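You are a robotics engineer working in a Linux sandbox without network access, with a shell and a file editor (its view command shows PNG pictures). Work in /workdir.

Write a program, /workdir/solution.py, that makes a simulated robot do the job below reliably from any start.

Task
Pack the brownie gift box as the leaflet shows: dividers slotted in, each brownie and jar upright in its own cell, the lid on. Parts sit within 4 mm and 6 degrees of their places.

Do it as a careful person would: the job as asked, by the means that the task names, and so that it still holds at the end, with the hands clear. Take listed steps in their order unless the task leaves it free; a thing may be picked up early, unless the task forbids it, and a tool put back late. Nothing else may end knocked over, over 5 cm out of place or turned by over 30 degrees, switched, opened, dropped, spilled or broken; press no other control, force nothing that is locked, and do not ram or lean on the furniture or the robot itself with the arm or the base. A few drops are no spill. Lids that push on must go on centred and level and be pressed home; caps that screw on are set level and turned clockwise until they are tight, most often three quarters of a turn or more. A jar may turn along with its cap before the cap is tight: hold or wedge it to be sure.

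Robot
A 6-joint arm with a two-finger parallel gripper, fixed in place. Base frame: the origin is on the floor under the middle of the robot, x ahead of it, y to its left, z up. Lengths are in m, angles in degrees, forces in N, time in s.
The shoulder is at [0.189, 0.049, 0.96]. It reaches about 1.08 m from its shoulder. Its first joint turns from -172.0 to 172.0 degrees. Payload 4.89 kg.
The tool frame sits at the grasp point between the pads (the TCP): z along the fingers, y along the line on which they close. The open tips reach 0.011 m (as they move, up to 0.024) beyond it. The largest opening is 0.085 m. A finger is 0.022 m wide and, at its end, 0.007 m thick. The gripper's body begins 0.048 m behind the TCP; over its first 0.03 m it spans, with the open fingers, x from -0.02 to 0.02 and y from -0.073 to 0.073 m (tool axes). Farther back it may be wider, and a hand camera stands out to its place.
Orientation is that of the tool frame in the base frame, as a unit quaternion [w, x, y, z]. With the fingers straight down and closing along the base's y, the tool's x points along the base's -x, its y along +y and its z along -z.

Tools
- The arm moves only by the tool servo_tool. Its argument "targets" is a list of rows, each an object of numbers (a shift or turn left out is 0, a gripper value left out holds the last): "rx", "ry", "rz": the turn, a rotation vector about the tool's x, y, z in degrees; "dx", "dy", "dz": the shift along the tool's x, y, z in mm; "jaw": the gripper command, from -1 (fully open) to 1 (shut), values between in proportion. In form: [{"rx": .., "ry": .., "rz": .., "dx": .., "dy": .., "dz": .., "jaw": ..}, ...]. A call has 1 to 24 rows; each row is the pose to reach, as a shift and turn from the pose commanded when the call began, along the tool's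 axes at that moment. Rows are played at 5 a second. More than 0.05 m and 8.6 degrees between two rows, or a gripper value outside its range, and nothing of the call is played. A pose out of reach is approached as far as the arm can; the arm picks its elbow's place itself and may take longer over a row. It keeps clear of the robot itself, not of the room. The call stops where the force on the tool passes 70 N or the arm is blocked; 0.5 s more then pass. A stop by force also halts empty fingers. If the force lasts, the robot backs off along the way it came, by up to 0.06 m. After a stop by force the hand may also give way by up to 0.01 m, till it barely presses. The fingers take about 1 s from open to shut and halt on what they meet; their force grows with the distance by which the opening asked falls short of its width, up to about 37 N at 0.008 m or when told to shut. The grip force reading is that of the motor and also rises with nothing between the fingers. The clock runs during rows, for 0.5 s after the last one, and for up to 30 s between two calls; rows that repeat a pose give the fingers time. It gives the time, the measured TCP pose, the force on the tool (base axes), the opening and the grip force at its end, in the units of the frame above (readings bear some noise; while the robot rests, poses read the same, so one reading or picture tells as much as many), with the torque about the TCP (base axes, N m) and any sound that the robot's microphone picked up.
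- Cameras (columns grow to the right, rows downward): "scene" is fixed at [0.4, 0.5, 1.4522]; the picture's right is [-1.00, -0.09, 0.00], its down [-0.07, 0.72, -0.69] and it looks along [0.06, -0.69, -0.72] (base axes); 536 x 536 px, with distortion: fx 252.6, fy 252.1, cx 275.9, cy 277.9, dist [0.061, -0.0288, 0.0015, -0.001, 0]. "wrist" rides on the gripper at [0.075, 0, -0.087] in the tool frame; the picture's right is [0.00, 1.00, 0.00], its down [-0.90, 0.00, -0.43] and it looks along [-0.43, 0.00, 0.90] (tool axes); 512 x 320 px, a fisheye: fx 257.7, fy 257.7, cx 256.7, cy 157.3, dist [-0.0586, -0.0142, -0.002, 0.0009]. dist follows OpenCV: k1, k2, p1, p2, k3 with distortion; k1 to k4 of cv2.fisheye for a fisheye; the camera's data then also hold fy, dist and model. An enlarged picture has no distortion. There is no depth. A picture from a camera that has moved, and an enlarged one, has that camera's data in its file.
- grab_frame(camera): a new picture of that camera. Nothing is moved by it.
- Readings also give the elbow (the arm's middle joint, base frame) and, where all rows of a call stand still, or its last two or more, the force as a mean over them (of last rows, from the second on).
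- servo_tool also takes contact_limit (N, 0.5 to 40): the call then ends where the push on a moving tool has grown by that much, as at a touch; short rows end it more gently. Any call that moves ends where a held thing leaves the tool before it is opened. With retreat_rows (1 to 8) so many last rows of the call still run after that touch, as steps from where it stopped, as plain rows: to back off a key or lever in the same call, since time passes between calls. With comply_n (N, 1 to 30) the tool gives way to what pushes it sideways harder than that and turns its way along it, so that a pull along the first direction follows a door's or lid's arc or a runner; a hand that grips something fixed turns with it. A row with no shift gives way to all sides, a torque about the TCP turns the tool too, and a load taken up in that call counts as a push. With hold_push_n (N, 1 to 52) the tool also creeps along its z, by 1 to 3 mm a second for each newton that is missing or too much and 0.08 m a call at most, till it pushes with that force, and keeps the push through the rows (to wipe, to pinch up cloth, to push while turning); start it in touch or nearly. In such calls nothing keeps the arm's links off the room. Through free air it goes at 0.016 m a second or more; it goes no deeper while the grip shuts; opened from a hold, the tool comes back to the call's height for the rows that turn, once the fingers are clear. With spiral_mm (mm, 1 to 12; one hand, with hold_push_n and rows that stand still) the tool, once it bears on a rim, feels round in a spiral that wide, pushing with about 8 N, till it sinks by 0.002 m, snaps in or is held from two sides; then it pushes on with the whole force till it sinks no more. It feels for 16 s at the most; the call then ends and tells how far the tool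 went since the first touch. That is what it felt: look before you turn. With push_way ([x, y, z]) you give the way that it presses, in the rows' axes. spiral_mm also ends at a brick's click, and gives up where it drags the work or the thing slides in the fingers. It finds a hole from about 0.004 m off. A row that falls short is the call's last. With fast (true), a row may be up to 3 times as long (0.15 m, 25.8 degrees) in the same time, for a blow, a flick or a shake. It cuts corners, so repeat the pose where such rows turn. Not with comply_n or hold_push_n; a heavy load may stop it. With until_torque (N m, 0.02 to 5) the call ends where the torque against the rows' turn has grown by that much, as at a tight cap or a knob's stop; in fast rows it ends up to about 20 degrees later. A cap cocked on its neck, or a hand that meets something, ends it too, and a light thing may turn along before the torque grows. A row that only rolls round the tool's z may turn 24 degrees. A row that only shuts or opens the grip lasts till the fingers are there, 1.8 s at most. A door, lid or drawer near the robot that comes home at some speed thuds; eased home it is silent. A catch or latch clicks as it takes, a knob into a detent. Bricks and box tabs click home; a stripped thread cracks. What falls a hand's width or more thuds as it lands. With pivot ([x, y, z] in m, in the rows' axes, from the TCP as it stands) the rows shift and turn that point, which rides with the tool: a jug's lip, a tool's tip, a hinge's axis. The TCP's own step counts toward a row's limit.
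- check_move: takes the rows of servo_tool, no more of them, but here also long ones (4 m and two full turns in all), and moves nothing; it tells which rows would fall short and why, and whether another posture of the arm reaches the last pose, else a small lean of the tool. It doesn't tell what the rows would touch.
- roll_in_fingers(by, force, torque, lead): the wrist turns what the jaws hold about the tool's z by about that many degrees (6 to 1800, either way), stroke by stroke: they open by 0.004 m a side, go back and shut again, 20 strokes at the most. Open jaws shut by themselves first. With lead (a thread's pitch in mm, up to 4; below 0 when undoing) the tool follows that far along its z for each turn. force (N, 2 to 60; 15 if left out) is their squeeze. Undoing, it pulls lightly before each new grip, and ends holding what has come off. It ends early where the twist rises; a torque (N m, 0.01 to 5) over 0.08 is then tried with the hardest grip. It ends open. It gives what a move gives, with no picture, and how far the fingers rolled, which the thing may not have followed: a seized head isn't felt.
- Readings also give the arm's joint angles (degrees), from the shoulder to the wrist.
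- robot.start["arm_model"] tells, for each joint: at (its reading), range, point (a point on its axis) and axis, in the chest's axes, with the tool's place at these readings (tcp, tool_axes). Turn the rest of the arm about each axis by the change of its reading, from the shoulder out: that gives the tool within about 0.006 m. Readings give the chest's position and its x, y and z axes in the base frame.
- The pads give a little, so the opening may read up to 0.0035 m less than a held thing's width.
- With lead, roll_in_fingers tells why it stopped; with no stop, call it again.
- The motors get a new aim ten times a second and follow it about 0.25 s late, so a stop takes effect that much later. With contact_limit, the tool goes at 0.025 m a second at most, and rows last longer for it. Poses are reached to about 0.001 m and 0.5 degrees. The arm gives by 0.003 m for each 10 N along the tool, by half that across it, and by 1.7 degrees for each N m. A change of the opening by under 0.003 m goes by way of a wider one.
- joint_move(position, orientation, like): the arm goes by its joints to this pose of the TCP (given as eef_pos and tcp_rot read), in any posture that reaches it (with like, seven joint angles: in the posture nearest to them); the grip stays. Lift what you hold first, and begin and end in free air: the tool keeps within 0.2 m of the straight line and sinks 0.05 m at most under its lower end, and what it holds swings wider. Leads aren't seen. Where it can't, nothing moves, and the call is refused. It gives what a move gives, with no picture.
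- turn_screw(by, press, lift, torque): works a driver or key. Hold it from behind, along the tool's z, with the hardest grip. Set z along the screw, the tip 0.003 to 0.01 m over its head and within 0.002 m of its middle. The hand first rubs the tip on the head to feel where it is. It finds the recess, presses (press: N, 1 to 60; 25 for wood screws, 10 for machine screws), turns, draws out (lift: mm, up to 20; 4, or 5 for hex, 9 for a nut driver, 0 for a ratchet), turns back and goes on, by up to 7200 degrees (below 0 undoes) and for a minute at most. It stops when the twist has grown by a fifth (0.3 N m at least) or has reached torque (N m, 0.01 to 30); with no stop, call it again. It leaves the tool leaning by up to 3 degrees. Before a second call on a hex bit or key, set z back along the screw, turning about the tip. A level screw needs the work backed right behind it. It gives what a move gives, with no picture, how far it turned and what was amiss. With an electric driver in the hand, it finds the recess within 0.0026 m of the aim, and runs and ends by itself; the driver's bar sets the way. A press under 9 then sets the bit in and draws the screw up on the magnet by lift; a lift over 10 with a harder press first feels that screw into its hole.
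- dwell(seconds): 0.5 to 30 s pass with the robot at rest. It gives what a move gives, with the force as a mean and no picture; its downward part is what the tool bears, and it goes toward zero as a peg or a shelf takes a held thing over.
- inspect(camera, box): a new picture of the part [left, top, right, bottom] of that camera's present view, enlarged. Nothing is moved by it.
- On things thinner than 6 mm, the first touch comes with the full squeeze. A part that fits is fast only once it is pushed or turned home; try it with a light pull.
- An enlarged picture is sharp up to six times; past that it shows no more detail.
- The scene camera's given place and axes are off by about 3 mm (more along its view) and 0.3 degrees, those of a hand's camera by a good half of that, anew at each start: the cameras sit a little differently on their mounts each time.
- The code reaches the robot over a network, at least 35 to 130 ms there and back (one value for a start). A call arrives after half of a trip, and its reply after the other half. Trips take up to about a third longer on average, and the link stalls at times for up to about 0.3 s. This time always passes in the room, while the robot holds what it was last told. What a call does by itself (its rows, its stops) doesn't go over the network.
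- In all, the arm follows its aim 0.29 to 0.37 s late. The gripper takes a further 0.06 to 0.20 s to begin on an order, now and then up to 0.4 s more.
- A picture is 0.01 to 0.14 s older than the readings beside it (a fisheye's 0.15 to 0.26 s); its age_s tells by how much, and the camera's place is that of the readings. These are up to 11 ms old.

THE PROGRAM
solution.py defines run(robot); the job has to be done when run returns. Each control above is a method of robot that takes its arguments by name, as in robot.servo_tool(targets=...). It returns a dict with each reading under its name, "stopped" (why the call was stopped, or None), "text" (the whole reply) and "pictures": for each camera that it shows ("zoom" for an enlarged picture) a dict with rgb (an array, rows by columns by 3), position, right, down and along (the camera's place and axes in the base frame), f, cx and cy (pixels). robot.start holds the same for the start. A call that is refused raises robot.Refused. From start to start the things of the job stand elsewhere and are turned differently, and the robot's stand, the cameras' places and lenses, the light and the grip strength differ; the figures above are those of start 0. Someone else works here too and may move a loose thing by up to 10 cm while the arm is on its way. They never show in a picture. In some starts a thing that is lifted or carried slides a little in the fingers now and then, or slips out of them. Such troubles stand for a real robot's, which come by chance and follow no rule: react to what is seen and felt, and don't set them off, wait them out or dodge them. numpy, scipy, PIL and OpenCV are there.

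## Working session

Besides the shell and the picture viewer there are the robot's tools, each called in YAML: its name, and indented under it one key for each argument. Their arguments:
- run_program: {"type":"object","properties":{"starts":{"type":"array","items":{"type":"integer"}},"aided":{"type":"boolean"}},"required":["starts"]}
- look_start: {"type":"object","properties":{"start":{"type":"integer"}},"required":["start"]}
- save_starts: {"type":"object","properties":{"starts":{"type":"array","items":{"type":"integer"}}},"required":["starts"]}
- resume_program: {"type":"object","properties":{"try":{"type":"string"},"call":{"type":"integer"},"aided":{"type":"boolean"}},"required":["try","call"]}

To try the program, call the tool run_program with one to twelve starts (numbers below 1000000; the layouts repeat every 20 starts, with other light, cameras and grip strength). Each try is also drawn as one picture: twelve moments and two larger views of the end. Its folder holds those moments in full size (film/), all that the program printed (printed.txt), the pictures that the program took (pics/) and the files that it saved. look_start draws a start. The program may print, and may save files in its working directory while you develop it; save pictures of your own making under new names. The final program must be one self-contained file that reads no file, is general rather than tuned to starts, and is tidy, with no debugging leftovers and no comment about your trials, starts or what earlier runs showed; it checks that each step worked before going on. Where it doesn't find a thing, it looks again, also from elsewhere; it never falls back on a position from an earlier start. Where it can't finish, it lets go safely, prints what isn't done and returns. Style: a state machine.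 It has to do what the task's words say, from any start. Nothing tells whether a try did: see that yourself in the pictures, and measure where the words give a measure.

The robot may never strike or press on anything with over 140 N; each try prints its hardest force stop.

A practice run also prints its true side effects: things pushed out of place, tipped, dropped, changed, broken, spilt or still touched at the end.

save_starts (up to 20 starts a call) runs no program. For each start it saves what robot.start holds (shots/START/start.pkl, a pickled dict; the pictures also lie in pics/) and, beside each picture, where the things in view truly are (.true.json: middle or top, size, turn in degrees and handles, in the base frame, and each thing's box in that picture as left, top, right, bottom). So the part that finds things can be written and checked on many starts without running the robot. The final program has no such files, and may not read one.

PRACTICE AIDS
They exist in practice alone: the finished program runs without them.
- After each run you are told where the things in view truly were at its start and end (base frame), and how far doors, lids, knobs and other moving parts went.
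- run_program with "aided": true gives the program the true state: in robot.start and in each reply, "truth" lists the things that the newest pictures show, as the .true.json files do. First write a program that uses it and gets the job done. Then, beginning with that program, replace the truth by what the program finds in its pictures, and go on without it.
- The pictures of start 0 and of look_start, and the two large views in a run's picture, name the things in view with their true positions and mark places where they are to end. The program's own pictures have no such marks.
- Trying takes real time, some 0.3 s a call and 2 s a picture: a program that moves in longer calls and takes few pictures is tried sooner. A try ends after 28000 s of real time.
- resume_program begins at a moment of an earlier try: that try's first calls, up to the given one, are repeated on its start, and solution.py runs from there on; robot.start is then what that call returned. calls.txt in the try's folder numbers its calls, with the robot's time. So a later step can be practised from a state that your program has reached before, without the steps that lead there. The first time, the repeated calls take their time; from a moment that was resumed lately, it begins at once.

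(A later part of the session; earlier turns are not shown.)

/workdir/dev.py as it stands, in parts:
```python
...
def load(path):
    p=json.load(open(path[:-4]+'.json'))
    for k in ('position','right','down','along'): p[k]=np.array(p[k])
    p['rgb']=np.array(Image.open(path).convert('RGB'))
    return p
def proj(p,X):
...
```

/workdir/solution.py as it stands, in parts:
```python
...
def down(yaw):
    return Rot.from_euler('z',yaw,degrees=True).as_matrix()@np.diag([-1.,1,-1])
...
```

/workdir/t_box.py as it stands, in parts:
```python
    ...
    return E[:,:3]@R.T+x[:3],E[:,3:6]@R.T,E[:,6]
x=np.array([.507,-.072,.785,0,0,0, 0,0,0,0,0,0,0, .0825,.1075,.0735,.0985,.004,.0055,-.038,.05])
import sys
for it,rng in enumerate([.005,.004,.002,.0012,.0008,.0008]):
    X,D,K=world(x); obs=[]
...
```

```bash
cd /workdir; cat > t_m.py <<'EOF'
from dev import *
from scipy.spatial.transform import Rotation as Rot
from scipy.ndimage import map_coordinates
c=np.array([.00075,-.00081,-.0001,*np.radians([-.28,0,0])])
def L(n):
    p=load(f'runs/004_start12/pics/{n:03d}_zoom.png')
    R=np.array([p['right'],p['down'],p['along']]).T
    p['position']=p['position']+R@c[:3]; R=R@Rot.from_rotvec(c[3:6]).as_matrix()
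    p['right'],p['down'],p['along']=R.T
    return p
def prof(p,a,b,n=2000):
    t=np.linspace(0,1,n); X=np.array(a)+t[:,None]*(np.array(b)-a); u=proj(p,X)
    g=map_coordinates(p['rgb'].astype(float).mean(2),[u[:,1],u[:,0]],order=3,mode='nearest')
    from scipy.ndimage import gaussian_filter1d as G
    from scipy.signal import find_peaks
    ln=np.linalg.norm(np.array(b)-a)*1000
    d=G(g,0.15/ln*n,order=1)*n/ln
    k,_=find_peaks(np.abs(d),height=14,distance=n/ln*.8)
    return [(X[i],d[i]) for i in k]
B=np.array([.51,-.0686,.7877])
def show(n,a,b,ax,O=B):
    print(n,a,[(round((x-O)[ax]*1000,2),int(d)) for x,d in prof(L(n),O+np.array(a)/1000,O+np.array(b)/1000)])
if __name__=='__main__':
  for n in (2,5,9,12,13):
    show(n,[-77,-115,0],[-77,115,0],1)
    show(n,[-10,-115,0],[-10,115,0],1)
    show(n,[-25,-115,0],[-25,115,0],1)
    show(n,[-90,101,0],[90,101,0],0)
    show(n,[-90,-101,0],[90,-101,0],0)
    show(n,[-90,0,0],[90,0,0],0)
  O=np.array([.714,.251,.7585])
  R=Rot.from_euler('z',23,degrees=True).as_matrix()
  for n,z in ((27,0.7545),(27,0.76)):
    p=L(n);O[2]=z
    for a,b,ax in (([-110,40,0],[110,40,0],0),([-30,-130,0],[-30,130,0],1)):
        print(n,z,[(round(((x-O)@R)[ax]*1000,2),int(d)) for x,d in prof(p,O+R@a/1000,O+R@b/1000)])
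  for z in (0.752,.755,.758):
    O[2]=z
    for n,a,b,ax in ((27,[-110,40,0],[110,40,0],0),(31,[-110,40,0],[110,40,0],0),(27,[-30,-130,0],[-30,130,0],1),(34,[-30,-130,0],[-30,130,0],1)):
        print(n,z,[(round(((x-O)@R)[ax]*1000,2),int(d)) for x,d in prof(L(n),O+R@a/1000,O+R@b/1000)])
EOF
python3 t_m.py | sed 's/np.float64//g'; python3 -c "
import json,glob
for f in sorted(glob.glob('/workdir/runs/00[45]*/**/*true*',recursive=True)): print(f)"; grep -a "lid" runs/004_start12/printed.txt | head -3
```

```text
2 [-77, -115, 0] [((-113.04), -45), ((-111.2), -18), ((-86.58), -30), ((-78.3), 123), ((-23.76), 32), ((-22.72), -162), ((-21.34), 24), ((-18.81), 131), ((-17.43), -14), ((26.29), 17), ((27.33), -154), ((28.59), 16), ((31.35), 145), ((32.62), -30), ((76.34), 29), ((77.38), -172), ((81.4), 144), ((82.78), -24)]
2 [-10, -115, 0] [((-112.93), -61), ((-111.55), 19), ((-86.58), -29), ((-78.3), 114), ((-69.44), -32), ((-61.84), -15), ((-60.35), 46), ((110.74), 19), ((112.01), -108), ((113.04), 20)]
2 [-25, -115, 0] [((-113.04), -53), ((-86.47), -33), ((-78.3), 112), ((-75.88), 15), ((-74.84), -86), ((-61.73), -22), ((-60.35), 57), ((110.63), 16), ((112.01), -105), ((113.04), 14)]
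2 [-90, 101, 0] [((-89.55), 14), ((-83.88), -17), ((-82.53), 136), ((-81.54), -28), ((-73.7), -92), ((-65.78), -21), ((-64.43), 80), ((37.59), 36), ((38.58), -188)]
2 [-90, -101, 0] [((4.1), -18), ((8.69), -17), ((11.84), -17), ((12.92), 63), ((14.63), 17), ((26.25), -57), ((27.51), 21), ((29.49), 55), ((38.85), -71)]
2 [-90, 0, 0] [((-83.79), -20), ((-82.44), 125), ((-81.54), -33), ((-73.7), -82), ((-65.78), -26), ((-64.34), 75), ((82.8), -92)]
5 [-77, -115, 0] [((-113.04), -87), ((-111.43), 25), ((-110.28), 21), ((-87.16), -54), ((-78.64), 111), ((-77.26), -15), ((-24.1), 27), ((-23.18), -165), ((-21.8), 23), ((-20.08), -14), ((-19.04), 128), ((-17.78), -23), ((25.95), 16), ((26.98), -106), ((29.17), -16), ((31.35), 59), ((76.11), 22), ((77.15), -120), ((81.29), 108), ((82.44), -20)]
5 [-10, -115, 0] [((-113.16), -85), ((-110.28), 19), ((-88.19), 15), ((-87.16), -56), ((-85.89), 17), ((-78.64), 116), ((-69.44), -68), ((-62.07), -22), ((-60.92), 69), ((-59.77), -14), ((111.78), -36)]
5 [-25, -115, 0] [((-113.04), -90), ((-110.63), 21), ((-88.19), 18), ((-87.16), -65), ((-86.01), 25), ((-78.64), 116), ((-76.23), 33), ((-75.19), -158), ((-73.81), 15), ((-64.72), 17), ((-62.07), -18), ((-60.92), 71), ((-59.77), -15), ((111.78), -14)]
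5 [-90, 101, 0] [((-82.62), 114), ((-81.63), -21), ((-73.61), -44), ((-64.52), -27), ((61.46), -14), ((64.52), -31), ((73.97), 85), ((75.14), -19), ((81.54), 17), ((82.89), -142), ((83.88), 23), ((89.55), -14)]
5 [-90, -101, 0] [((6.89), -17), ((9.23), -68), ((13.37), 80), ((26.7), -74), ((27.96), 26), ((29.76), 72), ((30.75), -16), ((38.31), -20), ((40.93), -28), ((42.46), -15), ((49.21), 119)]
5 [-90, 0, 0] [((-89.82), -17), ((-82.53), 120), ((-73.61), -79), ((-65.33), -22), ((-64.25), 78), ((64.52), -52), ((73.79), 76), ((81.63), 17), ((82.62), -111), ((83.97), 16), ((89.73), -32)]
9 [-77, -115, 0] [((-113.5), -54), ((-109.94), 14), ((-87.04), -32), ((-78.41), 83), ((-77.38), -14), ((-22.72), -157), ((-21.69), 17), ((-18.7), 152), ((-17.78), -17), ((27.44), -149), ((29.97), -20), ((31.35), 188), ((32.39), -18), ((77.49), -152), ((81.52), 154), ((82.9), -15)]
9 [-10, -115, 0] [((-113.16), -50), ((-86.93), -21), ((-78.53), 58), ((-69.44), 39), ((-64.03), -15), ((-62.07), -15), ((-60.58), 34), ((110.63), 14), ((111.66), -101), ((113.04), 19)]
9 [-25, -115, 0] [((-113.5), -51), ((-87.16), -21), ((-78.3), 56), ((-77.26), -14), ((-75.31), -42), ((-69.44), 16), ((-61.96), -19), ((-60.69), 36), ((110.63), 17), ((111.55), -106), ((113.04), 21)]
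9 [-90, 101, 0] [((-89.82), -26), ((-83.52), -18), ((-82.62), 128), ((-81.27), -15), ((-73.52), -75), ((-67.04), -15), ((-65.51), -16), ((-64.07), 71), ((61.46), -15), ((64.43), -59), ((65.51), 22), ((66.68), 17), ((73.61), 79), ((74.78), -18), ((82.62), -130), ((89.37), -15)]
9 [-90, -101, 0] [((9.23), -19), ((13.46), 65), ((26.79), -51), ((29.67), 49), ((41.38), -28), ((49.39), 93), ((50.56), -14)]
9 [-90, 0, 0] [((-89.82), -18), ((-82.62), 109), ((-73.7), -72), ((-66.5), -15), ((-65.42), -20), ((-64.25), 81), ((-62.9), -14), ((62.36), -14), ((64.52), -75), ((65.42), 15), ((73.79), 68), ((81.63), 18), ((82.71), -107), ((89.73), -26)]
12 [-77, -115, 0] [((-108.1), -45), ((-107.06), -60), ((-105.8), -37), ((-104.64), 34), ((-103.49), 14), ((-102.34), 16), ((-82.32), -52), ((-78.07), 191), ((-22.61), -237), ((-21.8), -27), ((-18.58), 255)]
12 [-10, -115, 0] [((-109.02), -17), ((-108.1), -49), ((-107.29), -62), ((-105.91), -28), ((-104.53), 26), ((-85.66), -21), ((-82.32), -55), ((-78.18), 160), ((-58.97), -22), ((-57.7), 63), ((-54.82), 14)]
12 [-25, -115, 0] [((-108.1), -45), ((-107.18), -72), ((-105.8), -44), ((-104.64), 29), ((-102.57), 15), ((-85.66), -17), ((-82.32), -55), ((-78.18), 174), ((-74.73), -97), ((-73.12), -16), ((-68.86), 31), ((-63.91), 51), ((-58.97), -23), ((-57.7), 82)]
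12 [-90, 101, 0] [((-86.4), -118), ((-82.8), 205), ((-73.88), -104), ((-63.8), -22), ((-62.99), -25), ((-61.73), 146), ((-58.66), 18)]
12 [-90, -101, 0] [((1.67), -20), ((2.57), -16), ((4.37), -17), ((6.53), -20), ((12.02), 97)]
12 [-90, 0, 0] [((-86.13), -119), ((-82.62), 206), ((-73.61), -105), ((-63.53), -22), ((-62.72), -26), ((-61.55), 148), ((-58.39), 18)]
13 [-77, -115, 0] [((27.44), -279), ((30.66), 65), ((31.58), 236), ((77.49), -297), ((78.41), -14), ((79.68), 21), ((80.71), 38), ((81.63), 256)]
13 [-10, -115, 0] [((106.26), -15), ((107.41), -150), ((109.02), 27), ((109.82), 15)]
13 [-25, -115, 0] [((107.41), -180), ((108.67), 26)]
13 [-90, 101, 0] [((-86.13), -139), ((-82.53), 235), ((-73.61), -141), ((-64.52), -16), ((-62.63), -22), ((-61.55), 122)]
13 [-90, -101, 0] [((-85.95), -148), ((-82.35), 220), ((-73.43), -108), ((-64.43), -14), ((-63.08), -28), ((-62.09), -40), ((-61.28), 133), ((-59.47), 15), ((-58.48), 17), ((-57.31), 14)]
13 [-90, 0, 0] [((-86.13), -149), ((-82.53), 221), ((-73.7), -107), ((-64.7), -15), ((-63.26), -28), ((-62.27), -41), ((-61.46), 134), ((-59.65), 16), ((-58.66), 17), ((-57.49), 15)]
27 0.7545 [((-88.32), 14), ((-87.33), -77), ((-86.01), 14), ((-69.39), -47), ((-68.51), 44), ((-64.33), 19), ((68.84), -87), ((69.72), 15), ((95.03), 15)]
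27 0.7545 [((-113.48), -51), ((-94.75), 82), ((-19.44), 46), ((-7.74), -57), ((6.31), -45), ((7.35), 16), ((89.81), -20), ((93.32), -49), ((94.36), 24), ((112.18), 76)]
27 0.76 [((-86.56), 17), ((-85.57), -80), ((-68.07), -42), ((-67.19), 40), ((-63.34), 21), ((-62.02), 15), ((67.3), -86), ((68.29), 14)]
27 0.76 [((-111.01), -52), ((-94.1), -16), ((-92.8), 80), ((-18.79), 59), ((-7.48), -58), ((6.31), -49), ((7.22), 17), ((87.99), -21), ((91.37), -50), ((92.41), 23), ((109.97), 78)]
27 0.752 [((-89.09), 15), ((-88.1), -75), ((-70.05), -51), ((-69.17), 47), ((-64.88), 18), ((69.5), -86), ((70.38), 14), ((95.91), 14)]
31 0.752 [((-93.82), -14), ((-66.2), 118), ((55.3), -15), ((74.23), -31), ((75.77), 32), ((94.26), 40)]
27 0.752 [((-114.52), -48), ((-95.66), 82), ((-19.83), 42), ((-7.87), -54), ((6.44), -45), ((7.35), 15), ((90.46), -20), ((94.1), -47), ((95.27), 24), ((113.22), 75)]
34 0.752 [((-120.25), -39), ((-102.3), -24), ((-99.95), 31), ((-77.19), 20), ((-12.68), -20), ((-8.52), 20), ((0.85), 21), ((1.76), -58), ((3.06), 43), ((4.23), -20), ((17.75), 14), ((92.28), -106)]
27 0.755 [((-88.21), 14), ((-87.22), -77), ((-69.28), -46), ((-68.4), 43), ((-64.33), 19), ((68.73), -86), ((69.61), 15), ((94.81), 14)]
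31 0.755 [((-67.52), 123), ((51.56), -16), ((70.27), -33), ((71.81), 34), ((89.97), 42)]
27 0.755 [((-113.22), -51), ((-94.62), 82), ((-19.31), 48), ((-7.74), -58), ((6.31), -45), ((7.35), 17), ((89.68), -21), ((93.19), -49), ((94.23), 24), ((112.05), 75)]
34 0.755 [((-115.56), -40), ((-98.0), -27), ((-95.66), 32), ((-73.29), 19), ((-9.82), -17), ((3.45), 21), ((4.36), -59), ((5.53), 42), ((6.57), -19), ((93.19), -117)]
27 0.758 [((-87.33), 16), ((-86.23), -79), ((-68.62), -43), ((-67.63), 40), ((-63.78), 20), ((-62.57), 14), ((67.85), -86), ((68.84), 14)]
31 0.758 [((-87.0), -14), ((-68.95), 128), ((48.15), -17), ((66.42), -33), ((67.85), 36), ((85.79), 43)]
27 0.758 [((-111.92), -53), ((-94.75), -15), ((-93.45), 81), ((-18.92), 56), ((-7.61), -59), ((6.31), -48), ((7.22), 17), ((88.77), -21), ((92.15), -50), ((93.19), 24), ((110.75), 78)]
34 0.758 [((-110.88), -41), ((-93.58), -31), ((-91.37), 33), ((-69.26), 21), ((5.92), 22), ((6.83), -59), ((8.0), 44), ((9.04), -20), ((21.92), 14), ((93.97), -120)]
```

```bash
cd /workdir; sed -i 's/x=np.array(\[.507,-.072,.785/x=np.array([.51,-.0393,.7877/; s/\[.005,.004,.002,.0012,.0008,.0008\]/[.003,.002,.0012,.001,.0008,.0008]/' t_box.py; python3 t_box.py
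```

```text
[ 0.5101 -0.0393  0.835 ] [ 0.005 -0.073  0.03 ] [  0.86  -0.29 -46.93] [-0.17  -0.028 -0.03 ] 0.0 [ 82.5 107.5  73.5  98.5   4.    5.5 -38.   50. ] [0.12, 0.073, 0.08, 0.051, 0.066, 0.194, 0.069, 0.062]
[ 0.5101 -0.0393  0.8429] [ 0.051 -0.063  0.024] [  0.83  -0.22 -54.83] [-0.157 -0.023 -0.024] 0.0 [ 82.49 107.39  73.58  98.56   4.     5.5  -38.22  50.  ] [0.085, 0.063, 0.062, 0.024, 0.057, 0.199, 0.038, 0.107]
[ 0.5101 -0.0392  0.8421] [-0.017 -0.067  0.024] [  0.79  -0.21 -53.95] [-0.156 -0.014 -0.022] 0.0 [ 82.47 107.39  73.55  98.55   4.07   5.47 -38.2   50.  ] [0.089, 0.063, 0.055, 0.037, 0.049, 0.114, 0.029, 0.111]
[ 0.5101 -0.0392  0.8422] [-0.019 -0.062  0.019] [  0.79  -0.22 -54.08] [-0.159 -0.012 -0.018] 0.0 [ 82.47 107.39  73.55  98.55   4.07   5.47 -38.2   50.  ] [0.084, 0.048, 0.045, 0.026, 0.044, 0.122, 0.027, 0.102]
[ 0.5101 -0.0392  0.8422] [-0.017 -0.062  0.015] [  0.77  -0.24 -54.02] [-0.162 -0.01  -0.013] 0.0 [ 82.47 107.4   73.55  98.54   4.07   5.47 -38.2   50.  ] [0.08, 0.047, 0.045, 0.035, 0.038, 0.12, 0.026, 0.101]
[ 0.5101 -0.0392  0.8422] [-0.019 -0.057  0.016] [  0.78  -0.24 -54.06] [-0.162 -0.011 -0.015] 0.0 [ 82.47 107.4   73.55  98.55   4.06   5.47 -38.22  50.  ] [0.083, 0.046, 0.044, 0.039, 0.04, 0.12, 0.023, 0.101]
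[-0.007  0.101] 254
[ 0.024 -0.019] 297
[-0.015 -0.074] 287
[-0.012 -0.027] 50
[-0.066 -0.029] 93
[0.063 0.019] 37
[ 0.009 -0.014] 67
[-0.025 -0.13 ] 24
```

```bash
cd /workdir; mkdir -p src; cat > src/10_geom.py <<'EOF'
import itertools

import cv2
import numpy as np
from scipy.ndimage import map_coordinates
from scipy.spatial.transform import Rotation

MM = 0.001


# ---------------------------------------------------------------- geometry
# A pose is a 4 x 4 matrix. Lengths are in metres and angles in degrees.

def pose(rot=np.eye(3), at=(0, 0, 0)):
    out = np.eye(4)
    out[:3, :3], out[:3, 3] = rot, at
    return out


def shift(x=0.0, y=0.0, z=0.0):
    return pose(at=(x, y, z))


def turn(x=0.0, y=0.0, z=0.0):
    return pose(Rotation.from_rotvec([x, y, z], degrees=True).as_matrix())


def inv(frame):
    return pose(frame[:3, :3].T, -frame[:3, :3].T @ frame[:3, 3])


def apply(frame, points):
    return np.asarray(points, float) @ frame[:3, :3].T + frame[:3, 3]


def rotvec(frame):
    return Rotation.from_matrix(frame[:3, :3]).as_rotvec(degrees=True)


def unit(vectors):
    return vectors / (np.linalg.norm(vectors, axis=-1, keepdims=True) + 1e-12)


def wrap(angle, period=360.0):
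    return (angle + period / 2) % period - period / 2


def heading(frame):
    return np.degrees(np.arctan2(frame[1, 0], frame[0, 0]))


def lean(frame):
    """Angle between a frame's z axis and the vertical."""
    return np.degrees(np.arccos(np.clip(frame[2, 2], -1, 1)))


def apart(a, b):
    return np.linalg.norm(a[:3, 3] - b[:3, 3])


def corners(half):
    return np.array(list(itertools.product((-1, 1), repeat=3))) * half


def swing_twist(frame):
    """Splits a frame's rotation into a lean (rotation vector) after a turn about z."""
    axis = np.cross([0, 0, 1], frame[:3, 2])
    swing = unit(axis) * lean(frame)
    return swing, heading(turn(*-swing) @ frame)


class Block:
    """An oriented box, used for obstacles and for things that hide others."""

    def __init__(self, frame, half):
        self.frame, self.half = frame, np.asarray(half, float)

    @classmethod
    def between(cls, low, high, frame=np.eye(4)):
        low, high = np.asarray(low, float), np.asarray(high, float)
        return cls(frame @ shift(*(low + high) / 2), np.abs(high - low) / 2)

    def moved(self, frame):
        return Block(frame @ self.frame, self.half)

    def distance(self, points):
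        over = np.abs(apply(inv(self.frame), points)) - self.half
        return np.linalg.norm(np.maximum(over, 0), axis=-1) + np.minimum(over.max(-1), 0)

    def hides(self, eye, points, margin=0.0):
        back = inv(self.frame)
        origin = apply(back, eye)
        way = apply(back, points) - origin
        way = np.where(np.abs(way) < 1e-9, 1e-9, way)
        a, b = (-self.half - margin - origin) / way, (self.half + margin - origin) / way
        near, far = np.minimum(a, b).max(-1), np.maximum(a, b).min(-1)
        return (near < far) & (near < 1) & (far > 0)

    def skin(self, step):
        """Points spread over the surface."""
        axes = [np.linspace(-h, h, max(2, int(np.ceil(2 * h / step)) + 1)) for h in self.half]
        grid = np.stack(np.meshgrid(*axes), -1).reshape(-1, 3)
        return apply(self.frame, grid[(np.abs(grid) > self.half - 1e-9).any(1)])

EOF
cat > src/20_arm.py <<'EOF'

# ---------------------------------------------------------------- hand and arm

FULL_OPENING = 85 * MM
FINGERS_DOWN = turn(y=180)
CAMERA_MOUNT = pose(Rotation.from_euler("ZXZ", [-90, 25.5, 180], degrees=True).as_matrix(),
                    (0.075, 0, -0.087))


def tip_reach(opening):
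    """How far the finger tips stand beyond the TCP; they swing on a parallel linkage."""
    link = 57.5 * MM
    return np.sqrt(link ** 2 - (opening / 2 - 5.7 * MM) ** 2) - 33 * MM


def hand_blocks(opening):
    """The gripper at this opening as boxes in the tool frame; the two pads come first."""
    w, tip = opening / 2 / MM, tip_reach(opening) / MM
    finger = [((-11, w, tip - 38), (11, w + 7.5, tip)),
              ((-8, w + 7, tip - 38), (8, w + 14, tip - 17)),
              ((-14, w + 1, tip - 58), (14, w + 22, tip - 34)),
              ((-14, w + 12, -62), (14, w + 33, tip - 43)),
              ((-20, 6, -92), (20, w + 16, tip - 40)),
              ((-14, 24, -96), (14, 69, -58))]
    parts = [(np.multiply(low, (1, side, 1)), np.multiply(high, (1, side, 1)))
             for low, high in finger for side in (1, -1)]
    parts.append(((-32, -43, -142), (32, 43, -64)))
    return [Block.between(np.multiply(low, MM), np.multiply(high, MM)) for low, high in parts]


class Kinematics:
    """Closed-form model of the arm in its elbow-up, wrist-down posture."""

    def __init__(self, start):
        model = start["arm_model"]
        point, axis = np.array(model["point"]), np.array(model["axis"])
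        self.foot = np.array(start["chest position"]) + point[0]
        across = axis[1]

        def span(a, b):
            return np.linalg.norm(np.cross(point[b] - point[a], across))

        self.upper, self.fore = span(1, 3), span(3, 4)
        self.sideways = (point[5] - point[0]) @ across
        self.outward = (point[6] - point[5]) @ -np.cross(axis[5], [0, 0, 0] ) if False else abs((point[6] - point[5]) @ axis[5])
        self.to_tcp = (np.array(model["tcp"]) - point[5]) @ axis[6]
        self.range = np.array(model["range"])

    def solve(self, tool):
        """Returns the joint angles and the arm as spheres, or None out of reach."""
        up, along = np.array([0.0, 0, 1]), tool[:3, 2]
        wrist = tool[:3, 3] - along * self.to_tcp - self.foot
        radius = np.hypot(*wrist[:2])
        if radius < self.sideways + 0.03:
            return None
        pan = np.arctan2(wrist[1], wrist[0]) - np.arcsin(self.sideways / radius)
        out = np.array([np.cos(pan), np.sin(pan), 0])
        across = np.cross(up, out)
        neck = unit(np.cross(along, across))
        knuckle = wrist - neck * self.outward
        r, h = knuckle @ out, knuckle[2]
        reach = np.hypot(r, h)
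        bend = (reach ** 2 - self.upper ** 2 - self.fore ** 2) / (2 * self.upper * self.fore)
        if abs(bend) > 1:
            return None
        bend = np.arccos(bend)
        lift = np.arctan2(r, h) - np.arctan2(self.fore * np.sin(bend),
                                             self.upper + self.fore * np.cos(bend))
        elbow = self.upper * (out * np.sin(lift) + up * np.cos(lift))
        pitch = lift + bend - np.arctan2(-neck[2], neck @ out)
        swing = np.arccos(-along @ across)
        roll = np.arctan2(-tool[:3, 1] @ -neck, -tool[:3, 0] @ neck)
        angles = np.degrees([pan, lift, 0, bend, pitch, swing, roll])
        inner = knuckle - across * self.sideways
        links = [(across * 0.138, elbow + across * 0.138, 0.062),
                 (elbow + across * 0.15, elbow, 0.068),
                 (elbow, inner, 0.048),
                 (inner - across * 0.016, knuckle, 0.05),
                 (knuckle - neck * 0.018, wrist, 0.05),
                 (wrist - along * 0.018, wrist + along * 0.09, 0.048)]
        steps = np.linspace(0, 1, 7)[:, None]
        centres = np.vstack([a + steps * (b - a) for a, b, _ in links]) + self.foot
        return angles, centres, np.repeat([radius for _, _, radius in links], len(steps))

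    def slack(self, angles):
        """Degrees left to the nearest joint limit."""
        room = np.minimum(angles - self.range[:, 0], self.range[:, 1] - angles)
        return room[self.range[:, 1] > self.range[:, 0]].min()

EOF
sed -i 's/self.outward = (point\[6\] - point\[5\]) @ -np.cross(axis\[5\], \[0, 0, 0\] ) if False else abs/self.outward = abs/' src/20_arm.py
cat src/10_geom.py src/20_arm.py > t_core.py; python3 -c "
from t_core import *
import pickle
for s in range(0,20,3):
    d=pickle.load(open(f'shots/{s}/start.pkl','rb')); K=Kinematics(d)
    q=d['tcp_rot']; T=pose(Rotation.from_quat([*q[1:],q[0]]).as_matrix(),d['eef_pos'])
    print(np.round(K.solve(T)[0],1),d['joint angles'],np.round([K.upper,K.fore,K.sideways,K.outward,K.to_tcp],4))
print(tip_reach(.085),tip_reach(.041),tip_reach(.003))
"; grep -a -A12 "^time" runs/004_start12/printed.txt | head
```

```text
[-69.1  -3.5   0.  103.   99.5  90.  -69.1] [-69.1, -3.6, 0.0, 103.1, 99.5, 90.0, -69.1] [0.425 0.392 0.134 0.1   0.242]
[-112.6   11.3    0.    99.2  110.5   90.  -112.6] [-112.6, 11.3, 0.0, 99.2, 110.6, 90.0, -112.6] [0.425  0.392  0.134  0.1    0.2421]
[  0.5   2.7   0.  108.  110.7  90.    0.5] [0.4, 2.7, 0.0, 108.0, 110.7, 90.0, 0.4] [0.425 0.392 0.134 0.1   0.242]
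[-67.    0.4   0.  109.1 109.6  90.  -67. ] [-67.0, 0.4, 0.0, 109.1, 109.6, 90.0, -67.0] [0.425  0.3921 0.134  0.1    0.2421]
[-65.6  -4.4   0.  110.  105.5  90.  -65.6] [-65.7, -4.4, 0.0, 110.0, 105.5, 90.0, -65.7] [0.425 0.392 0.134 0.1   0.242]
[-39.7  10.    0.  101.6 111.7  89.9 -39.7] [-39.7, 10.0, 0.0, 101.6, 111.7, 90.0, -39.7] [0.425  0.3919 0.134  0.1    0.2421]
[-36.1  -9.4   0.  116.5 107.1  90.  -36.1] [-36.0, -9.5, 0.0, 116.5, 107.1, 90.0, -36.0] [0.425  0.3919 0.1341 0.1    0.2421]
0.011181557238286656 0.022562667322582705 0.0243464035489585
```

```bash
cd /workdir; cat > src/30_view.py <<'EOF'

# ---------------------------------------------------------------- pictures

class View:
    """One picture with its camera model."""

    def __init__(self, picture, correction=np.eye(4), opening=None):
        self.rgb = np.asarray(picture["rgb"])
        self.log = np.log(self.rgb.astype(np.float32) + 12)
        axes = np.array([picture["right"], picture["down"], picture["along"]], float).T
        self.given = pose(Rotation.from_matrix(axes).as_matrix(), picture["position"])
        self.camera = self.given @ correction
        self.tool = self.given @ inv(CAMERA_MOUNT)
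        self.focal = np.array([picture["f"], picture.get("fy", picture["f"])], float)
        self.centre = np.array([picture["cx"], picture["cy"]], float)
        self.lens, self.dist = picture.get("model"), picture.get("dist")
        self.size = np.array(self.rgb.shape[1::-1])
        self.hand = [] if opening is None else [b.moved(self.tool) for b in hand_blocks(opening)]

    @property
    def eye(self):
        return self.camera[:3, 3]

    def project(self, points):
        return self.project_local(apply(inv(self.camera), points))

    def project_local(self, local):
        flat = local[..., :2] / np.maximum(local[..., 2:], 1e-4)
        r2 = (flat ** 2).sum(-1, keepdims=True)
        if self.lens == "fisheye":
            r = np.sqrt(r2) + 1e-9
            angle = np.arctan(r)
            bent = angle * np.polyval([*self.dist[::-1], 1], angle ** 2)
            flat = np.where(angle < 1.08, flat / r * bent, 9.0)
        elif self.lens:
            k1, k2, p1, p2, k3 = self.dist
            x, y = flat[..., :1], flat[..., 1:]
            skew = np.concatenate([2 * p1 * x * y + p2 * (r2 + 2 * x * x),
                                   2 * p2 * x * y + p1 * (r2 + 2 * y * y)], -1)
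            flat = np.where(r2 < 2.5, flat * np.polyval([k3, k2, k1, 1], r2) + skew, 9.0)
        return flat * self.focal + self.centre

    def inside(self, pixels, border=2):
        return ((pixels > border) & (pixels < self.size - 1 - border)).all(-1)

    def sees(self, points, blocks=(), margin=1 * MM):
        seen = self.inside(self.project(points))
        for block in self.hand:
            seen &= ~block.hides(self.eye, points, margin)
        for block in blocks:
            seen &= ~block.hides(self.eye, points)
        return seen

    def sample(self, pixels):
        """Log colours at these pixels."""
        grid = np.clip(pixels, -9, 9999).astype(np.float32).reshape(-1, pixels.shape[-2], 2)
        found = cv2.remap(self.log, grid, None, cv2.INTER_LINEAR, borderMode=cv2.BORDER_REPLICATE)
        return found.reshape(*pixels.shape[:-1], 3)

    def free_mask(self):
        """The pixels that the hand does not cover."""
        mask = np.ones(self.rgb.shape[:2], np.uint8)
        for block in self.hand:
            local = apply(inv(self.camera), Block(block.frame, block.half + MM).skin(0.01))
            local = local[local[:, 2] > 0.5 * np.linalg.norm(local, axis=1)]
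            if len(local) > 2:
                hull = cv2.convexHull(self.project_local(local).astype(np.int32))
                cv2.fillConvexPoly(mask, hull, 0)
        return mask

    def flatten(self, chart):
        """Log colours on a chart's plane, and where they are valid."""
        pixels = self.project(chart.points)
        grid = np.clip(pixels, -9, 9999).astype(np.float32)
        valid = cv2.remap(self.free_mask(), grid, None, cv2.INTER_NEAREST) > 0
        return self.sample(pixels), valid & self.inside(pixels)


class Chart:
    """A grid on the z = 0 plane of a frame; rows run along x and columns along y."""

    def __init__(self, frame, x_span, y_span, step):
        self.frame, self.step, self.origin = frame, step, np.array([x_span[0], y_span[0]])
        x, y = np.meshgrid(np.arange(*x_span, step), np.arange(*y_span, step), indexing="ij")
        self.local = np.stack([x, y, 0 * x], -1)
        self.points = apply(frame, self.local)

    def place(self, row, column, yaw=0.0):
        return self.frame @ shift(*(self.origin + self.step * np.array([row, column]))) @ turn(z=yaw)


def line_kernel(lines, yaw, step):
    """A filter that averages along weighted segments (a, b, weight), turned by yaw."""
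    radius = int(max(np.hypot(*end) for a, b, _ in lines for end in (a, b)) / step) + 2
    kernel = np.zeros((2 * radius + 1, 2 * radius + 1), np.float32)
    for a, b, weight in lines:
        spots = np.linspace(a, b, 200) @ turn(z=yaw)[:2, :2].T / step + radius
        base = np.floor(spots).astype(int)
        for offset in itertools.product((0, 1), repeat=2):
            share = np.prod(1 - np.abs(spots - base - offset), axis=1)
            np.add.at(kernel, tuple((base + offset).T), share * weight / len(spots))
    return kernel


def ridge_map(image, valid, yaw, width, cap):
    """How much brighter each pixel is than both its neighbours, `width` pixels off along yaw."""
    dx, dy = width * np.cos(np.radians(yaw)), width * np.sin(np.radians(yaw))
    total = np.zeros_like(image)
    masked = np.where(valid, image, np.nan).astype(np.float32)
    for sign in (1, -1):
        move = np.float32([[1, 0, sign * dy], [0, 1, sign * dx]])
        other = cv2.warpAffine(masked, move, image.shape[::-1], borderValue=np.nan)
        total += np.nan_to_num(np.clip((masked - other) / cap, -1, 1))
    return total / 2


def rectangle_scores(image, valid, chart, half, width, cap, yaws):
    """Match of a bright rectangular band (centre line at `half`) for each yaw and place."""
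    a, b = half
    scores = []
    for yaw in yaws:
        total = 0
        for normal, lines in ((0, [((s * a, -b), (s * a, b), 0.25) for s in (1, -1)]),
                              (90, [((-a, s * b), (a, s * b), 0.25) for s in (1, -1)])):
            ridge = ridge_map(image, valid, yaw + normal, width / chart.step, cap)
            total = total + cv2.filter2D(ridge, -1, line_kernel(lines, yaw, chart.step),
                                         borderType=cv2.BORDER_CONSTANT)
        scores.append(total)
    return np.array(scores)


def peaks(scores, chart, yaws, spacing, count):
    """The best places in a stack of score maps, as (score, pose)."""
    best, found = scores.max(0), []
    for _ in range(count):
        row, column = np.unravel_index(best.argmax(), best.shape)
        found.append((float(best[row, column]),
                      chart.place(row, column, yaws[scores[:, row, column].argmax()])))
        cv2.circle(best, (int(column), int(row)), int(spacing / chart.step), -9.0, -1)
    return found

EOF
cat src/10_geom.py src/20_arm.py src/30_view.py > t_core.py; cat > t1.py <<'EOF'
from t_core import *
import pickle,time
for s in range(20):
    d=pickle.load(open(f'shots/{s}/start.pkl','rb')); t=time.time()
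    ch=Chart(shift(z=.788),(-.3,1.0),(-.9,.9),.004); yaws=np.arange(-90,90,3.)
    S=[]
    for c,o in (('scene',None),('wrist',.085)):
        v=View(d['pictures'][c],opening=o); im,ok=v.flatten(ch)
        S.append(rectangle_scores(im.mean(2),ok,ch,(.078,.103),.009,.15,yaws))
    out=[]
    for sc in (S[0],S[1],np.maximum(S[0],0)+np.maximum(S[1],0)):
        p=peaks(sc,ch,yaws,.03,2); out.append(f'{p[0][0]:.2f}/{p[1][0]:.2f} {p[0][1][0,3]:.3f} {p[0][1][1,3]:.3f} {heading(p[0][1]):.0f}')
    print(s,' | '.join(out),round(time.time()-t,1))
EOF
python3 t1.py
```

```text
0 0.73/0.44 0.564 -0.040 0 | 0.32/0.27 0.560 -0.048 0 | 0.81/0.50 0.564 -0.040 0 3.1
1 0.83/0.48 0.708 -0.140 0 | 0.46/0.43 0.708 -0.144 0 | 1.20/0.72 0.708 -0.144 0 3.4
2 0.67/0.46 0.612 -0.088 0 | 0.81/0.52 0.608 -0.088 0 | 1.47/0.85 0.608 -0.088 0 3.1
3 0.86/0.50 0.300 -0.428 -45 | 0.28/0.26 0.104 -0.096 0 | 0.87/0.50 0.300 -0.428 -45 3.3
4 0.82/0.50 0.660 -0.040 0 | 0.27/0.27 0.520 -0.348 3 | 1.08/0.70 0.660 -0.040 0 3.1
5 0.43/0.40 0.880 -0.292 9 | 0.85/0.52 0.556 -0.144 0 | 0.95/0.64 0.556 -0.144 0 3.4
6 0.83/0.43 0.668 -0.188 0 | 0.58/0.37 0.656 -0.188 0 | 0.95/0.67 0.668 -0.188 0 3.2
7 0.35/0.34 0.828 -0.312 -6 | 0.75/0.52 0.512 -0.092 0 | 1.01/0.62 0.508 -0.092 0 3.1
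8 0.80/0.58 0.660 -0.144 0 | 0.43/0.36 0.660 -0.140 0 | 1.20/0.83 0.660 -0.144 0 3.0
9 0.83/0.47 0.656 -0.088 0 | 0.27/0.26 0.632 0.080 15 | 0.91/0.53 0.656 -0.088 0 2.9
10 0.84/0.50 0.556 -0.036 0 | 0.62/0.40 0.556 -0.040 0 | 1.45/0.81 0.556 -0.036 0 3.0
11 0.41/0.40 0.612 -0.184 0 | 0.65/0.43 0.612 -0.184 0 | 1.06/0.72 0.612 -0.184 0 2.9
12 0.75/0.49 0.520 -0.040 0 | 0.52/0.36 0.508 -0.040 0 | 0.92/0.70 0.520 -0.040 0 2.9
13 0.82/0.42 0.612 -0.092 0 | 0.41/0.35 0.608 -0.088 0 | 0.98/0.56 0.612 -0.088 0 3.0
14 0.75/0.52 0.560 -0.132 0 | 0.67/0.45 0.560 -0.140 0 | 1.26/0.83 0.560 -0.136 0 3.8
15 0.60/0.37 0.660 -0.080 0 | 0.68/0.46 0.656 -0.092 0 | 0.68/0.60 0.656 -0.092 0 4.1
16 0.77/0.49 0.664 -0.136 0 | 0.69/0.50 0.660 -0.144 0 | 0.95/0.66 0.660 -0.144 0 3.6
17 0.83/0.45 0.608 -0.040 0 | 0.50/0.37 0.608 -0.036 0 | 1.21/0.68 0.608 -0.040 0 3.0
18 0.80/0.46 0.660 -0.036 0 | 0.40/0.29 0.656 -0.044 0 | 0.96/0.69 0.660 -0.040 0 3.1
19 0.74/0.49 0.608 -0.136 0 | 0.31/0.26 0.608 -0.144 0 | 0.89/0.49 0.608 -0.136 0 3.0
```

```bash
cd /workdir; python3 - <<'EOF'
s=open('src/30_view.py').read()
s=s.replace('''        self.log = np.log(self.rgb.astype(np.float32) + 12)
''','''        self.colour = self.rgb.astype(np.float32)
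''')
s=s.replace('"""Log colours at these pixels."""','"""Colours at these pixels."""').replace('cv2.remap(self.log, grid, None, cv2.INTER_LINEAR,','cv2.remap(self.colour, grid, None, cv2.INTER_CUBIC,')
s=s.replace('return self.sample(pixels), valid & self.inside(pixels)','return logs(self.sample(pixels)), valid & self.inside(pixels)')
s=s.replace('''class View:
''','''def logs(colours):
    return np.log(np.maximum(colours, 0) + 8)


class View:
''')
open('src/30_view.py','w').write(s)
EOF
cat > src/40_fit.py <<'EOF'

# ---------------------------------------------------------------- fitting edges

class Outline:
    """Sample points on the edges of a model, in the model's frame."""

    def __init__(self):
        self.points, self.along, self.out, self.faces = (np.zeros((0, 3)) for _ in range(4))
        self.sign, self.tag = np.zeros(0), np.zeros(0, "U12")

    def line(self, a, b, count, out, sign=0, tag="", face=(0, 0, 0)):
        """Adds an edge. With sign 1 the picture darkens toward `out`, with -1 it brightens;
        the edge counts only while a face with the normal `face` is turned to the camera."""
        a, b = np.asarray(a, float), np.asarray(b, float)
        spots = a + (np.arange(count)[:, None] + 0.5) / count * (b - a)
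        self.points = np.vstack([self.points, spots])
        self.along = np.vstack([self.along, np.tile(unit(b - a), (count, 1))])
        self.out = np.vstack([self.out, np.tile(out, (count, 1))])
        self.faces = np.vstack([self.faces, np.tile(face, (count, 1))])
        self.sign = np.append(self.sign, [sign] * count)
        self.tag = np.append(self.tag, [tag] * count)
        return self


class Matches:
    """Where the edges of an outline at a given pose are found in one view."""

    def __init__(self, view, outline, frame, reach, blocks):
        points = apply(frame, outline.points)
        rot = frame[:3, :3].T
        facing = (outline.faces @ rot * unit(view.eye - points)).sum(1)
        seen = view.sees(points, blocks) & ((facing > 0.12) | ~outline.faces.any(1))
        index = np.flatnonzero(seen)
        self.view, self.outline, self.seen = view, outline, index
        points = points[index]
        pixels = view.project(points)
        tangent = unit(view.project(points + MM * outline.along[index] @ rot) - pixels)
        normal = tangent[:, ::-1] * [1, -1]
        outward = ((view.project(points + MM * outline.out[index] @ rot) - pixels) * normal).sum(1)
        normal *= np.where(outward < 0, -1, 1)[:, None]
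        scale = view.focal[0] / apply(inv(view.camera), points)[:, 2]
        found = np.zeros(len(index), bool)
        offset = np.zeros(len(index))
        if len(index):
            found, offset = self.search(pixels, tangent, normal, np.maximum(reach * scale, 2.0),
                                        outline.sign[index])
        self.index, self.points = index[found], outline.points[index[found]]
        self.normal, self.scale = normal[found], scale[found]
        self.pixels = (pixels + offset[:, None] * normal)[found]

    def search(self, pixels, tangent, normal, reach, sign):
        steps = np.arange(-reach.max() - 1.5, reach.max() + 1.6, 0.5)
        lines = pixels[:, None] + steps[:, None] * normal[:, None]
        profile = sum(self.view.sample(lines + k * tangent[:, None]) for k in (-1.5, 0, 1.5)) / 3
        change = profile[:, :-4] + profile[:, 1:-3] - profile[:, 3:-1] - profile[:, 4:]
        steps = steps[2:-2]
        strength = np.sqrt((change ** 2).mean(-1)) / 2
        strength *= sign[:, None] * change.mean(-1) >= 0
        crest = (strength[:, 1:-1] >= strength[:, :-2]) & (strength[:, 1:-1] > strength[:, 2:])
        nearness = np.abs(steps[1:-1]) / reach[:, None]
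        merit = np.sqrt(strength[:, 1:-1]) * crest * (nearness <= 1) * (1 - 0.5 * nearness ** 2)
        rows, best = np.arange(len(pixels)), merit.argmax(1) + 1
        left, mid, right = (strength[rows, best + k] for k in (-1, 0, 1))
        fine = 0.5 * (left - right) / np.minimum(left - 2 * mid + right, -1e-6)
        return (merit.max(1) > 0) & (mid > 4), steps[best] + 0.5 * np.clip(fine, -1, 1)

    def misses(self, frame, correction=None):
        """Signed distances, in metres, from the model's edges to the found ones."""
        camera = self.view.camera if correction is None else self.view.given @ correction
        pixels = self.view.project_local(apply(inv(camera) @ frame, self.points))
        return ((self.pixels - pixels) * self.normal).sum(1) / self.scale


def nudge(change):
    return shift(*change[:3] * MM) @ turn(*change[3:6])


class Fit:
    """The pose at which an outline best matches some views.

    `spread` is how far the pose may be from `start`: x, y, z in mm and turns in degrees.
    `reaches` are the search widths of the successive rounds, in mm. With `calibrate`, the
    hand camera's place on its mount is solved for as well.
    """

    def __init__(self, views, outline, start, spread, reaches, blocks=(), calibrate=False):
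        spread = np.array([*spread, *([2, 2, 2, 0.3, 0.3, 0.3] if calibrate else [])], float)
        state = np.zeros(len(spread))

        def misses(trial):
            correction = nudge(trial[6:] * spread[6:]) if calibrate else None
            frame = start @ nudge(trial[:6] * spread[:6])
            return np.concatenate([m.misses(frame, correction) for m in self.matches]) / MM

        self.pose = start
        for reach in reaches:
            own = outline(self.pose) if callable(outline) else outline
            self.matches = [Matches(view, own, self.pose, reach * MM, blocks) for view in views]
            for _ in range(4):
                miss = misses(state)
                slope = np.array([misses(state + 1e-3 * e) - miss for e in np.eye(len(state))]).T * 1e3
                width = 0.3 * reach
                weight = 1 / (1 + (miss / width) ** 2) ** 2 / (3 * width) ** 2
                normal = slope.T * weight @ slope + np.eye(len(state))
                state -= np.linalg.solve(normal, slope.T * weight @ miss + state)
            self.pose = start @ nudge(state[:6] * spread[:6])
            if calibrate:
                self.correction = nudge(state[6:] * spread[6:])
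                for view in views:
                    view.camera = view.given @ self.correction

    def support(self, tolerance, *tags):
        """The share of the visible edge points (with these tags) that lie on a found edge."""
        hits = seen = 0
        for match in self.matches:
            wanted = np.isin(match.outline.tag, tags) | (not tags)
            hits += (wanted[match.index] & (np.abs(match.misses(self.pose)) < tolerance * MM)).sum()
            seen += wanted[match.seen].sum()
        return hits / max(seen, 4)

EOF
cat > src/50_motion.py <<'EOF'

# ---------------------------------------------------------------- motion

class Arm:
    """Moves the tool to poses in the base frame and takes the hand camera's pictures."""

    def __init__(self, robot):
        self.robot, self.reply = robot, robot.start
        self.kinematics = Kinematics(robot.start)
        self.correction = np.eye(4)
        self.lens = View(robot.start["pictures"]["wrist"])
        self.offsets = [self.lens.tool[:3, 3] - robot.start["eef_pos"]]
        self.aim, self.landings = self.tool, 1
        self.jaw = self.opening

    @property
    def tool(self):
        """The measured pose, in the same terms as the hand camera's pose."""
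        w, x, y, z = self.reply["tcp_rot"]
        return pose(Rotation.from_quat([x, y, z, w]).as_matrix(),
                    self.reply["eef_pos"] + np.mean(self.offsets, 0))

    @property
    def opening(self):
        return self.reply["grip_width"]

    @property
    def force(self):
        return np.array(self.reply["contact_force"])

    def line(self, start, goal, step=45 * MM):
        """Poses from start to goal that turn the way the wrist's roll joint allows."""
        (swing_a, yaw_a), (swing_b, yaw_b) = (swing_twist(t @ FINGERS_DOWN) for t in (start, goal))
        change = wrap(yaw_b - yaw_a)
        a, b = self.kinematics.solve(start), self.kinematics.solve(goal)
        if a is not None and b is not None:
            by_joints = (b[0][0] - b[0][6]) - (a[0][0] - a[0][6])
            change += 360 * np.round((by_joints - change) / 360)
        angle = np.hypot(change, np.linalg.norm(swing_b - swing_a))
        rows = max(apart(start, goal) / step, angle / 7.5)
        shares = np.linspace(0, 1, max(int(np.ceil(rows)), 1) + 1)[1:]
        if rows > 1:
            shares = np.concatenate([[0.3 * shares[0]], shares[:-1], [1 - 0.3 * shares[0], 1]])
        return [shift(*start[:3, 3] + s * (goal[:3, 3] - start[:3, 3]))
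                @ turn(*swing_a + s * (swing_b - swing_a)) @ turn(z=yaw_a + s * change) @ FINGERS_DOWN
                for s in shares]

    def follow(self, poses, opening=None, **options):
        """Plays the poses as rows; tells whether it got to the end without a stop."""
        if opening is not None:
            self.jaw = opening
        jaw = float(np.clip(1 - 2 * self.jaw / FULL_OPENING, -1, 1))
        for first in range(0, len(poses), 24):
            batch, back = poses[first:first + 24], inv(self.aim)
            rows = [dict(zip(("dx", "dy", "dz", "rx", "ry", "rz", "jaw"),
                             map(float, [*step[:3, 3] / MM, *rotvec(step), jaw])))
                    for step in (back @ target for target in batch)]
            self.reply = self.robot.servo_tool(targets=rows, **options)
            DBG.call(self, batch, options)  # DBG
            if self.reply["stopped"]:
                self.aim, self.landings = self.tool, 1
                return False
            self.note_landing(batch[-1], at_rest=len(batch) > 1 and np.allclose(batch[-1], batch[-2]))
        return True

    def note_landing(self, target, at_rest):
        """Each landing scatters a little; their mean tells where the arm really aims."""
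        travel = apart(self.aim, target)
        self.aim = target.copy()
        if travel > 0.1:
            self.landings = min(self.landings, 1)
        if at_rest and travel > 0.5 * MM and np.linalg.norm(self.force) < 2.5:
            self.landings += 1
            self.aim[:3, 3] += (self.tool[:3, 3] - target[:3, 3]) / self.landings

    def move(self, *goals, step=45 * MM, rest=2, **options):
        poses = [self.aim]
        for goal in goals:
            poses += self.line(poses[-1], goal, step)
        return self.follow(poses[1:] + [poses[-1]] * rest, **options)

    def grip(self, opening):
        return self.follow([self.aim] * 3, opening=opening)

    def look(self, points=None):
        """A hand camera picture: the whole view, or enlarged to hold these points."""
        if points is None:
            picture = self.robot.grab_frame(camera="wrist")["pictures"]["wrist"]
        else:
            local = apply(inv(self.tool @ CAMERA_MOUNT @ self.correction), points)
            flat = np.clip(local[:, :2] / np.maximum(local[:, 2:], 0.01), [-1.1, -0.7], [1.1, 0.7])
            low, high = flat.min(0) - 0.02, flat.max(0) + 0.02
            middle, half = (low + high) / 2, max((high - low).max() / 2, 0.11)
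            rim = middle + half * np.array([[-1, -1], [-1, 1], [1, -1], [1, 1]])
            pixels = self.lens.project_local(np.column_stack([rim, np.ones(4)]))
            box = [pixels[:2, 0].max(), pixels[::2, 1].max(), pixels[2:, 0].min(), pixels[1::2, 1].min()]
            box = np.clip(box, 0, np.tile(self.lens.size, 2))
            picture = self.robot.inspect(camera="wrist", box=box.tolist())["pictures"]["zoom"]
        view = View(picture, self.correction, self.opening)
        DBG.view(self, view, picture)  # DBG
        self.offsets.append(view.tool[:3, 3] - self.reply["eef_pos"])
        return view

EOF
cat > src/05_dbg.py <<'EOF'
class DBG:
    import pickle as _p
    n=0; ncall=0; tag=''; quiet=False
    @staticmethod
    def call(arm,batch,options):
        r=arm.reply; e=inv(batch[-1])@arm.tool
        sol=arm.kinematics.solve(arm.tool)
        dj=np.abs(sol[0]-r['joint angles']).max() if sol else -1
        print(f"    t{r['time']} n{len(batch)} {np.round(arm.tool[:3,3]*1000,1)} err{np.round((arm.tool[:3,3]-batch[-1][:3,3])*1000,1)} F{r['contact_force']} T{r['ft_torque']} w{r['grip_width']*1000:.1f} g{r['finger_force']}",options or '',f'DJ{dj:.1f}' if dj>1 or dj<0 else '',r['stopped'] or '',{k:v for k,v in r.items() if k not in DBG.known} or '')
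    known=('stopped','text','time','eef_pos','tcp_rot','contact_force','ft_torque','grip_width','finger_force','joint angles','elbow',"joints allow a turn about the tool's z of",'chest position','chest axes','truth','pictures')
    @staticmethod
    def view(arm,view,picture):
        DBG.n+=1
        d={k:v for k,v in picture.items() if k!='rgb'}
        with open('views.pkl','ab') as f: DBG._p.dump(dict(n=DBG.n,pic=d,correction=arm.correction,opening=arm.opening,tag=DBG.tag,time=arm.reply['time'],key=int(view.rgb.astype(int).sum()),truth=arm.reply.get('truth')),f)
        view.n=DBG.n
        print(f"    view {DBG.n} {DBG.tag}")
    @staticmethod
    def save(name,obj):
        with open(name+'.pkl','wb') as f: DBG._p.dump(obj,f)
EOF
cat > src/60_parts.py <<'EOF'

# ---------------------------------------------------------------- the parts
# The box frame lies in the middle of the rim: x across the box, away from the robot, y along it.

TABLE_HEIGHT = 0.74
RIM_HEIGHT = 48 * MM
BOX_HALF = np.array([82.5, 107.5]) * MM
BOX_INNER = np.array([73.5, 98.5]) * MM
BOX_DEPTH = 38 * MM
PITCH = 50 * MM
SLOT_WIDTH, SLOT_DEPTH = 4 * MM, 5.5 * MM


def box_outline(slots):
    outline = Outline()
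    for axis, side in itertools.product((0, 1), (1, -1)):
        out, along = np.eye(3)[axis] * side, np.eye(3)[1 - axis]
        outer, inner, length = BOX_HALF[axis], BOX_INNER[axis], BOX_HALF[1 - axis] - 6 * MM
        outline.line(out * outer - along * length, out * outer + along * length, 24, out, 1, "rim")
        cells = 4 - axis
        for middle in (np.arange(cells) - (cells - 1) / 2) * PITCH:
            outline.line(out * inner + along * (middle - 18 * MM), out * inner + along * (middle + 18 * MM),
                         5, -out, 1, "rim", face=-out)
        for middle in (np.arange(cells - 1) - (cells - 2) / 2) * PITCH * slots:
            for wall in (1, -1) * slots:
                at = along * (middle + wall * SLOT_WIDTH / 2)
                outline.line(at + out * (inner + MM), at + out * (inner + SLOT_DEPTH - MM), 3,
                             -along * wall, 1, "slot")
    return outline

EOF
cat > main_survey.py <<'EOF'
def eye_pose(frame, eye, yaw, pitch):
    """Tool pose with the camera at eye (in frame), looking pitch degrees forward of straight down."""
    t = frame @ shift(*eye) @ turn(z=yaw) @ FINGERS_DOWN @ turn(y=25.5 - pitch)
    return t @ shift(*-CAMERA_MOUNT[:3, 3])
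def run(robot):
    arm=Arm(robot); d=robot.start
    ch=Chart(shift(z=.788),(-.3,1.0),(-.9,.9),.004); yaws=np.arange(-90,90,3.)
    S=0
    for c,o in (('scene',None),('wrist',.085)):
        v=View(d['pictures'][c],opening=o); im,ok=v.flatten(ch)
        S=S+np.maximum(0,rectangle_scores(im.mean(2),ok,ch,(.078,.103),.009,.15,yaws))
    box=peaks(S,ch,yaws,.03,1)[0][1]
    DBG.tag='box'
    arm.move(eye_pose(box,(0,0,.26),0,0))
    rim=lambda m:apply(box,corners([.0825+m,.1075+m,0]))
    v=arm.look(rim(.03))
    ch=Chart(box,(-.15,.15),(-.17,.17),.002); yaws=np.arange(-9,9.1,1.5); im,ok=v.flatten(ch)
    sc,box=peaks(rectangle_scores(im.mean(2),ok,ch,(.078,.103),.009,.15,yaws),ch,yaws,.03,1)[0]
    f=Fit([v],box_outline(False),box,(5,5,5,.1,.1,2),(4,3,1.5)); box=f.pose
    print('first',sc,f.support(.6),box[:3,3],heading(box))
    V=[v]
    for yaw,pitch in ((90,25.5),(-90,25.5),(0,35),(0,-5)):
        back=.21*np.tan(np.radians(pitch-8))
        arm.move(eye_pose(box@turn(z=yaw),(-back,0,.21),0,pitch))
        V.append(arm.look(rim(.006)))
    f=Fit(V,box_outline(False),box,(5,5,5,.5,.5,2),(4,3,2),calibrate=True)
    f=Fit(V,box_outline(True),f.pose,(5,5,5,.5,.5,2),(1.5,1,.7,.7),calibrate=True); box=f.pose
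    arm.correction=f.correction
    print('CAL',f.support(.3,'rim'),f.support(.3,'slot'),np.round(box[:3,3]*1000,2),np.round(rotvec(box),3),np.round(f.correction[:3,3]*1000,2),np.round(rotvec(f.correction),3),np.round(np.mean(arm.offsets,0)*1000,2))
    DBG.save('box',(box,f.correction))
    table=box@shift(z=-RIM_HEIGHT)
    DBG.tag='survey'
    for x,y in ((-.08,-.22),(.14,-.22),(.14,.03),(-.08,.03),(-.02,.28),(.22,.32)):
        arm.move(eye_pose(table,(x,y,.34),0,8))
        arm.look(apply(table@shift(x,y),corners([.23,.23,0])))
        if y<0: arm.look()
    DBG.tag='leaflet'
    arm.move(eye_pose(table,(.1,-.08,.36),0,50))
    arm.look(apply(table@shift(.36,-.08,.13),corners([.1,.26,.1])))
    if HAND:
      for yaw in (0,90,-90):
        arm.move(table@shift(-.05,0,.15)@turn(z=yaw)@FINGERS_DOWN,opening=.05)
        sv=View(d['pictures']['scene']); u=sv.project(apply(arm.tool,[0,0,-.08])); 
        robot.inspect(camera='scene',box=[u[0]-90,u[1]-90,u[0]+90,u[1]+90]); print('hand',arm.tool.tolist())
HAND=False
EOF
cat > build.sh <<'EOF'
#!/bin/bash
# build.sh [main]: development build
cd /workdir; cat src/10_geom.py src/05_dbg.py $(ls src/[2-9]*.py) $1 > solution.py; cp solution.py t_core.py
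EOF
chmod +x build.sh; ./build.sh main_survey.py; echo HAND=True >> solution.py
```

```text
(no output)
```

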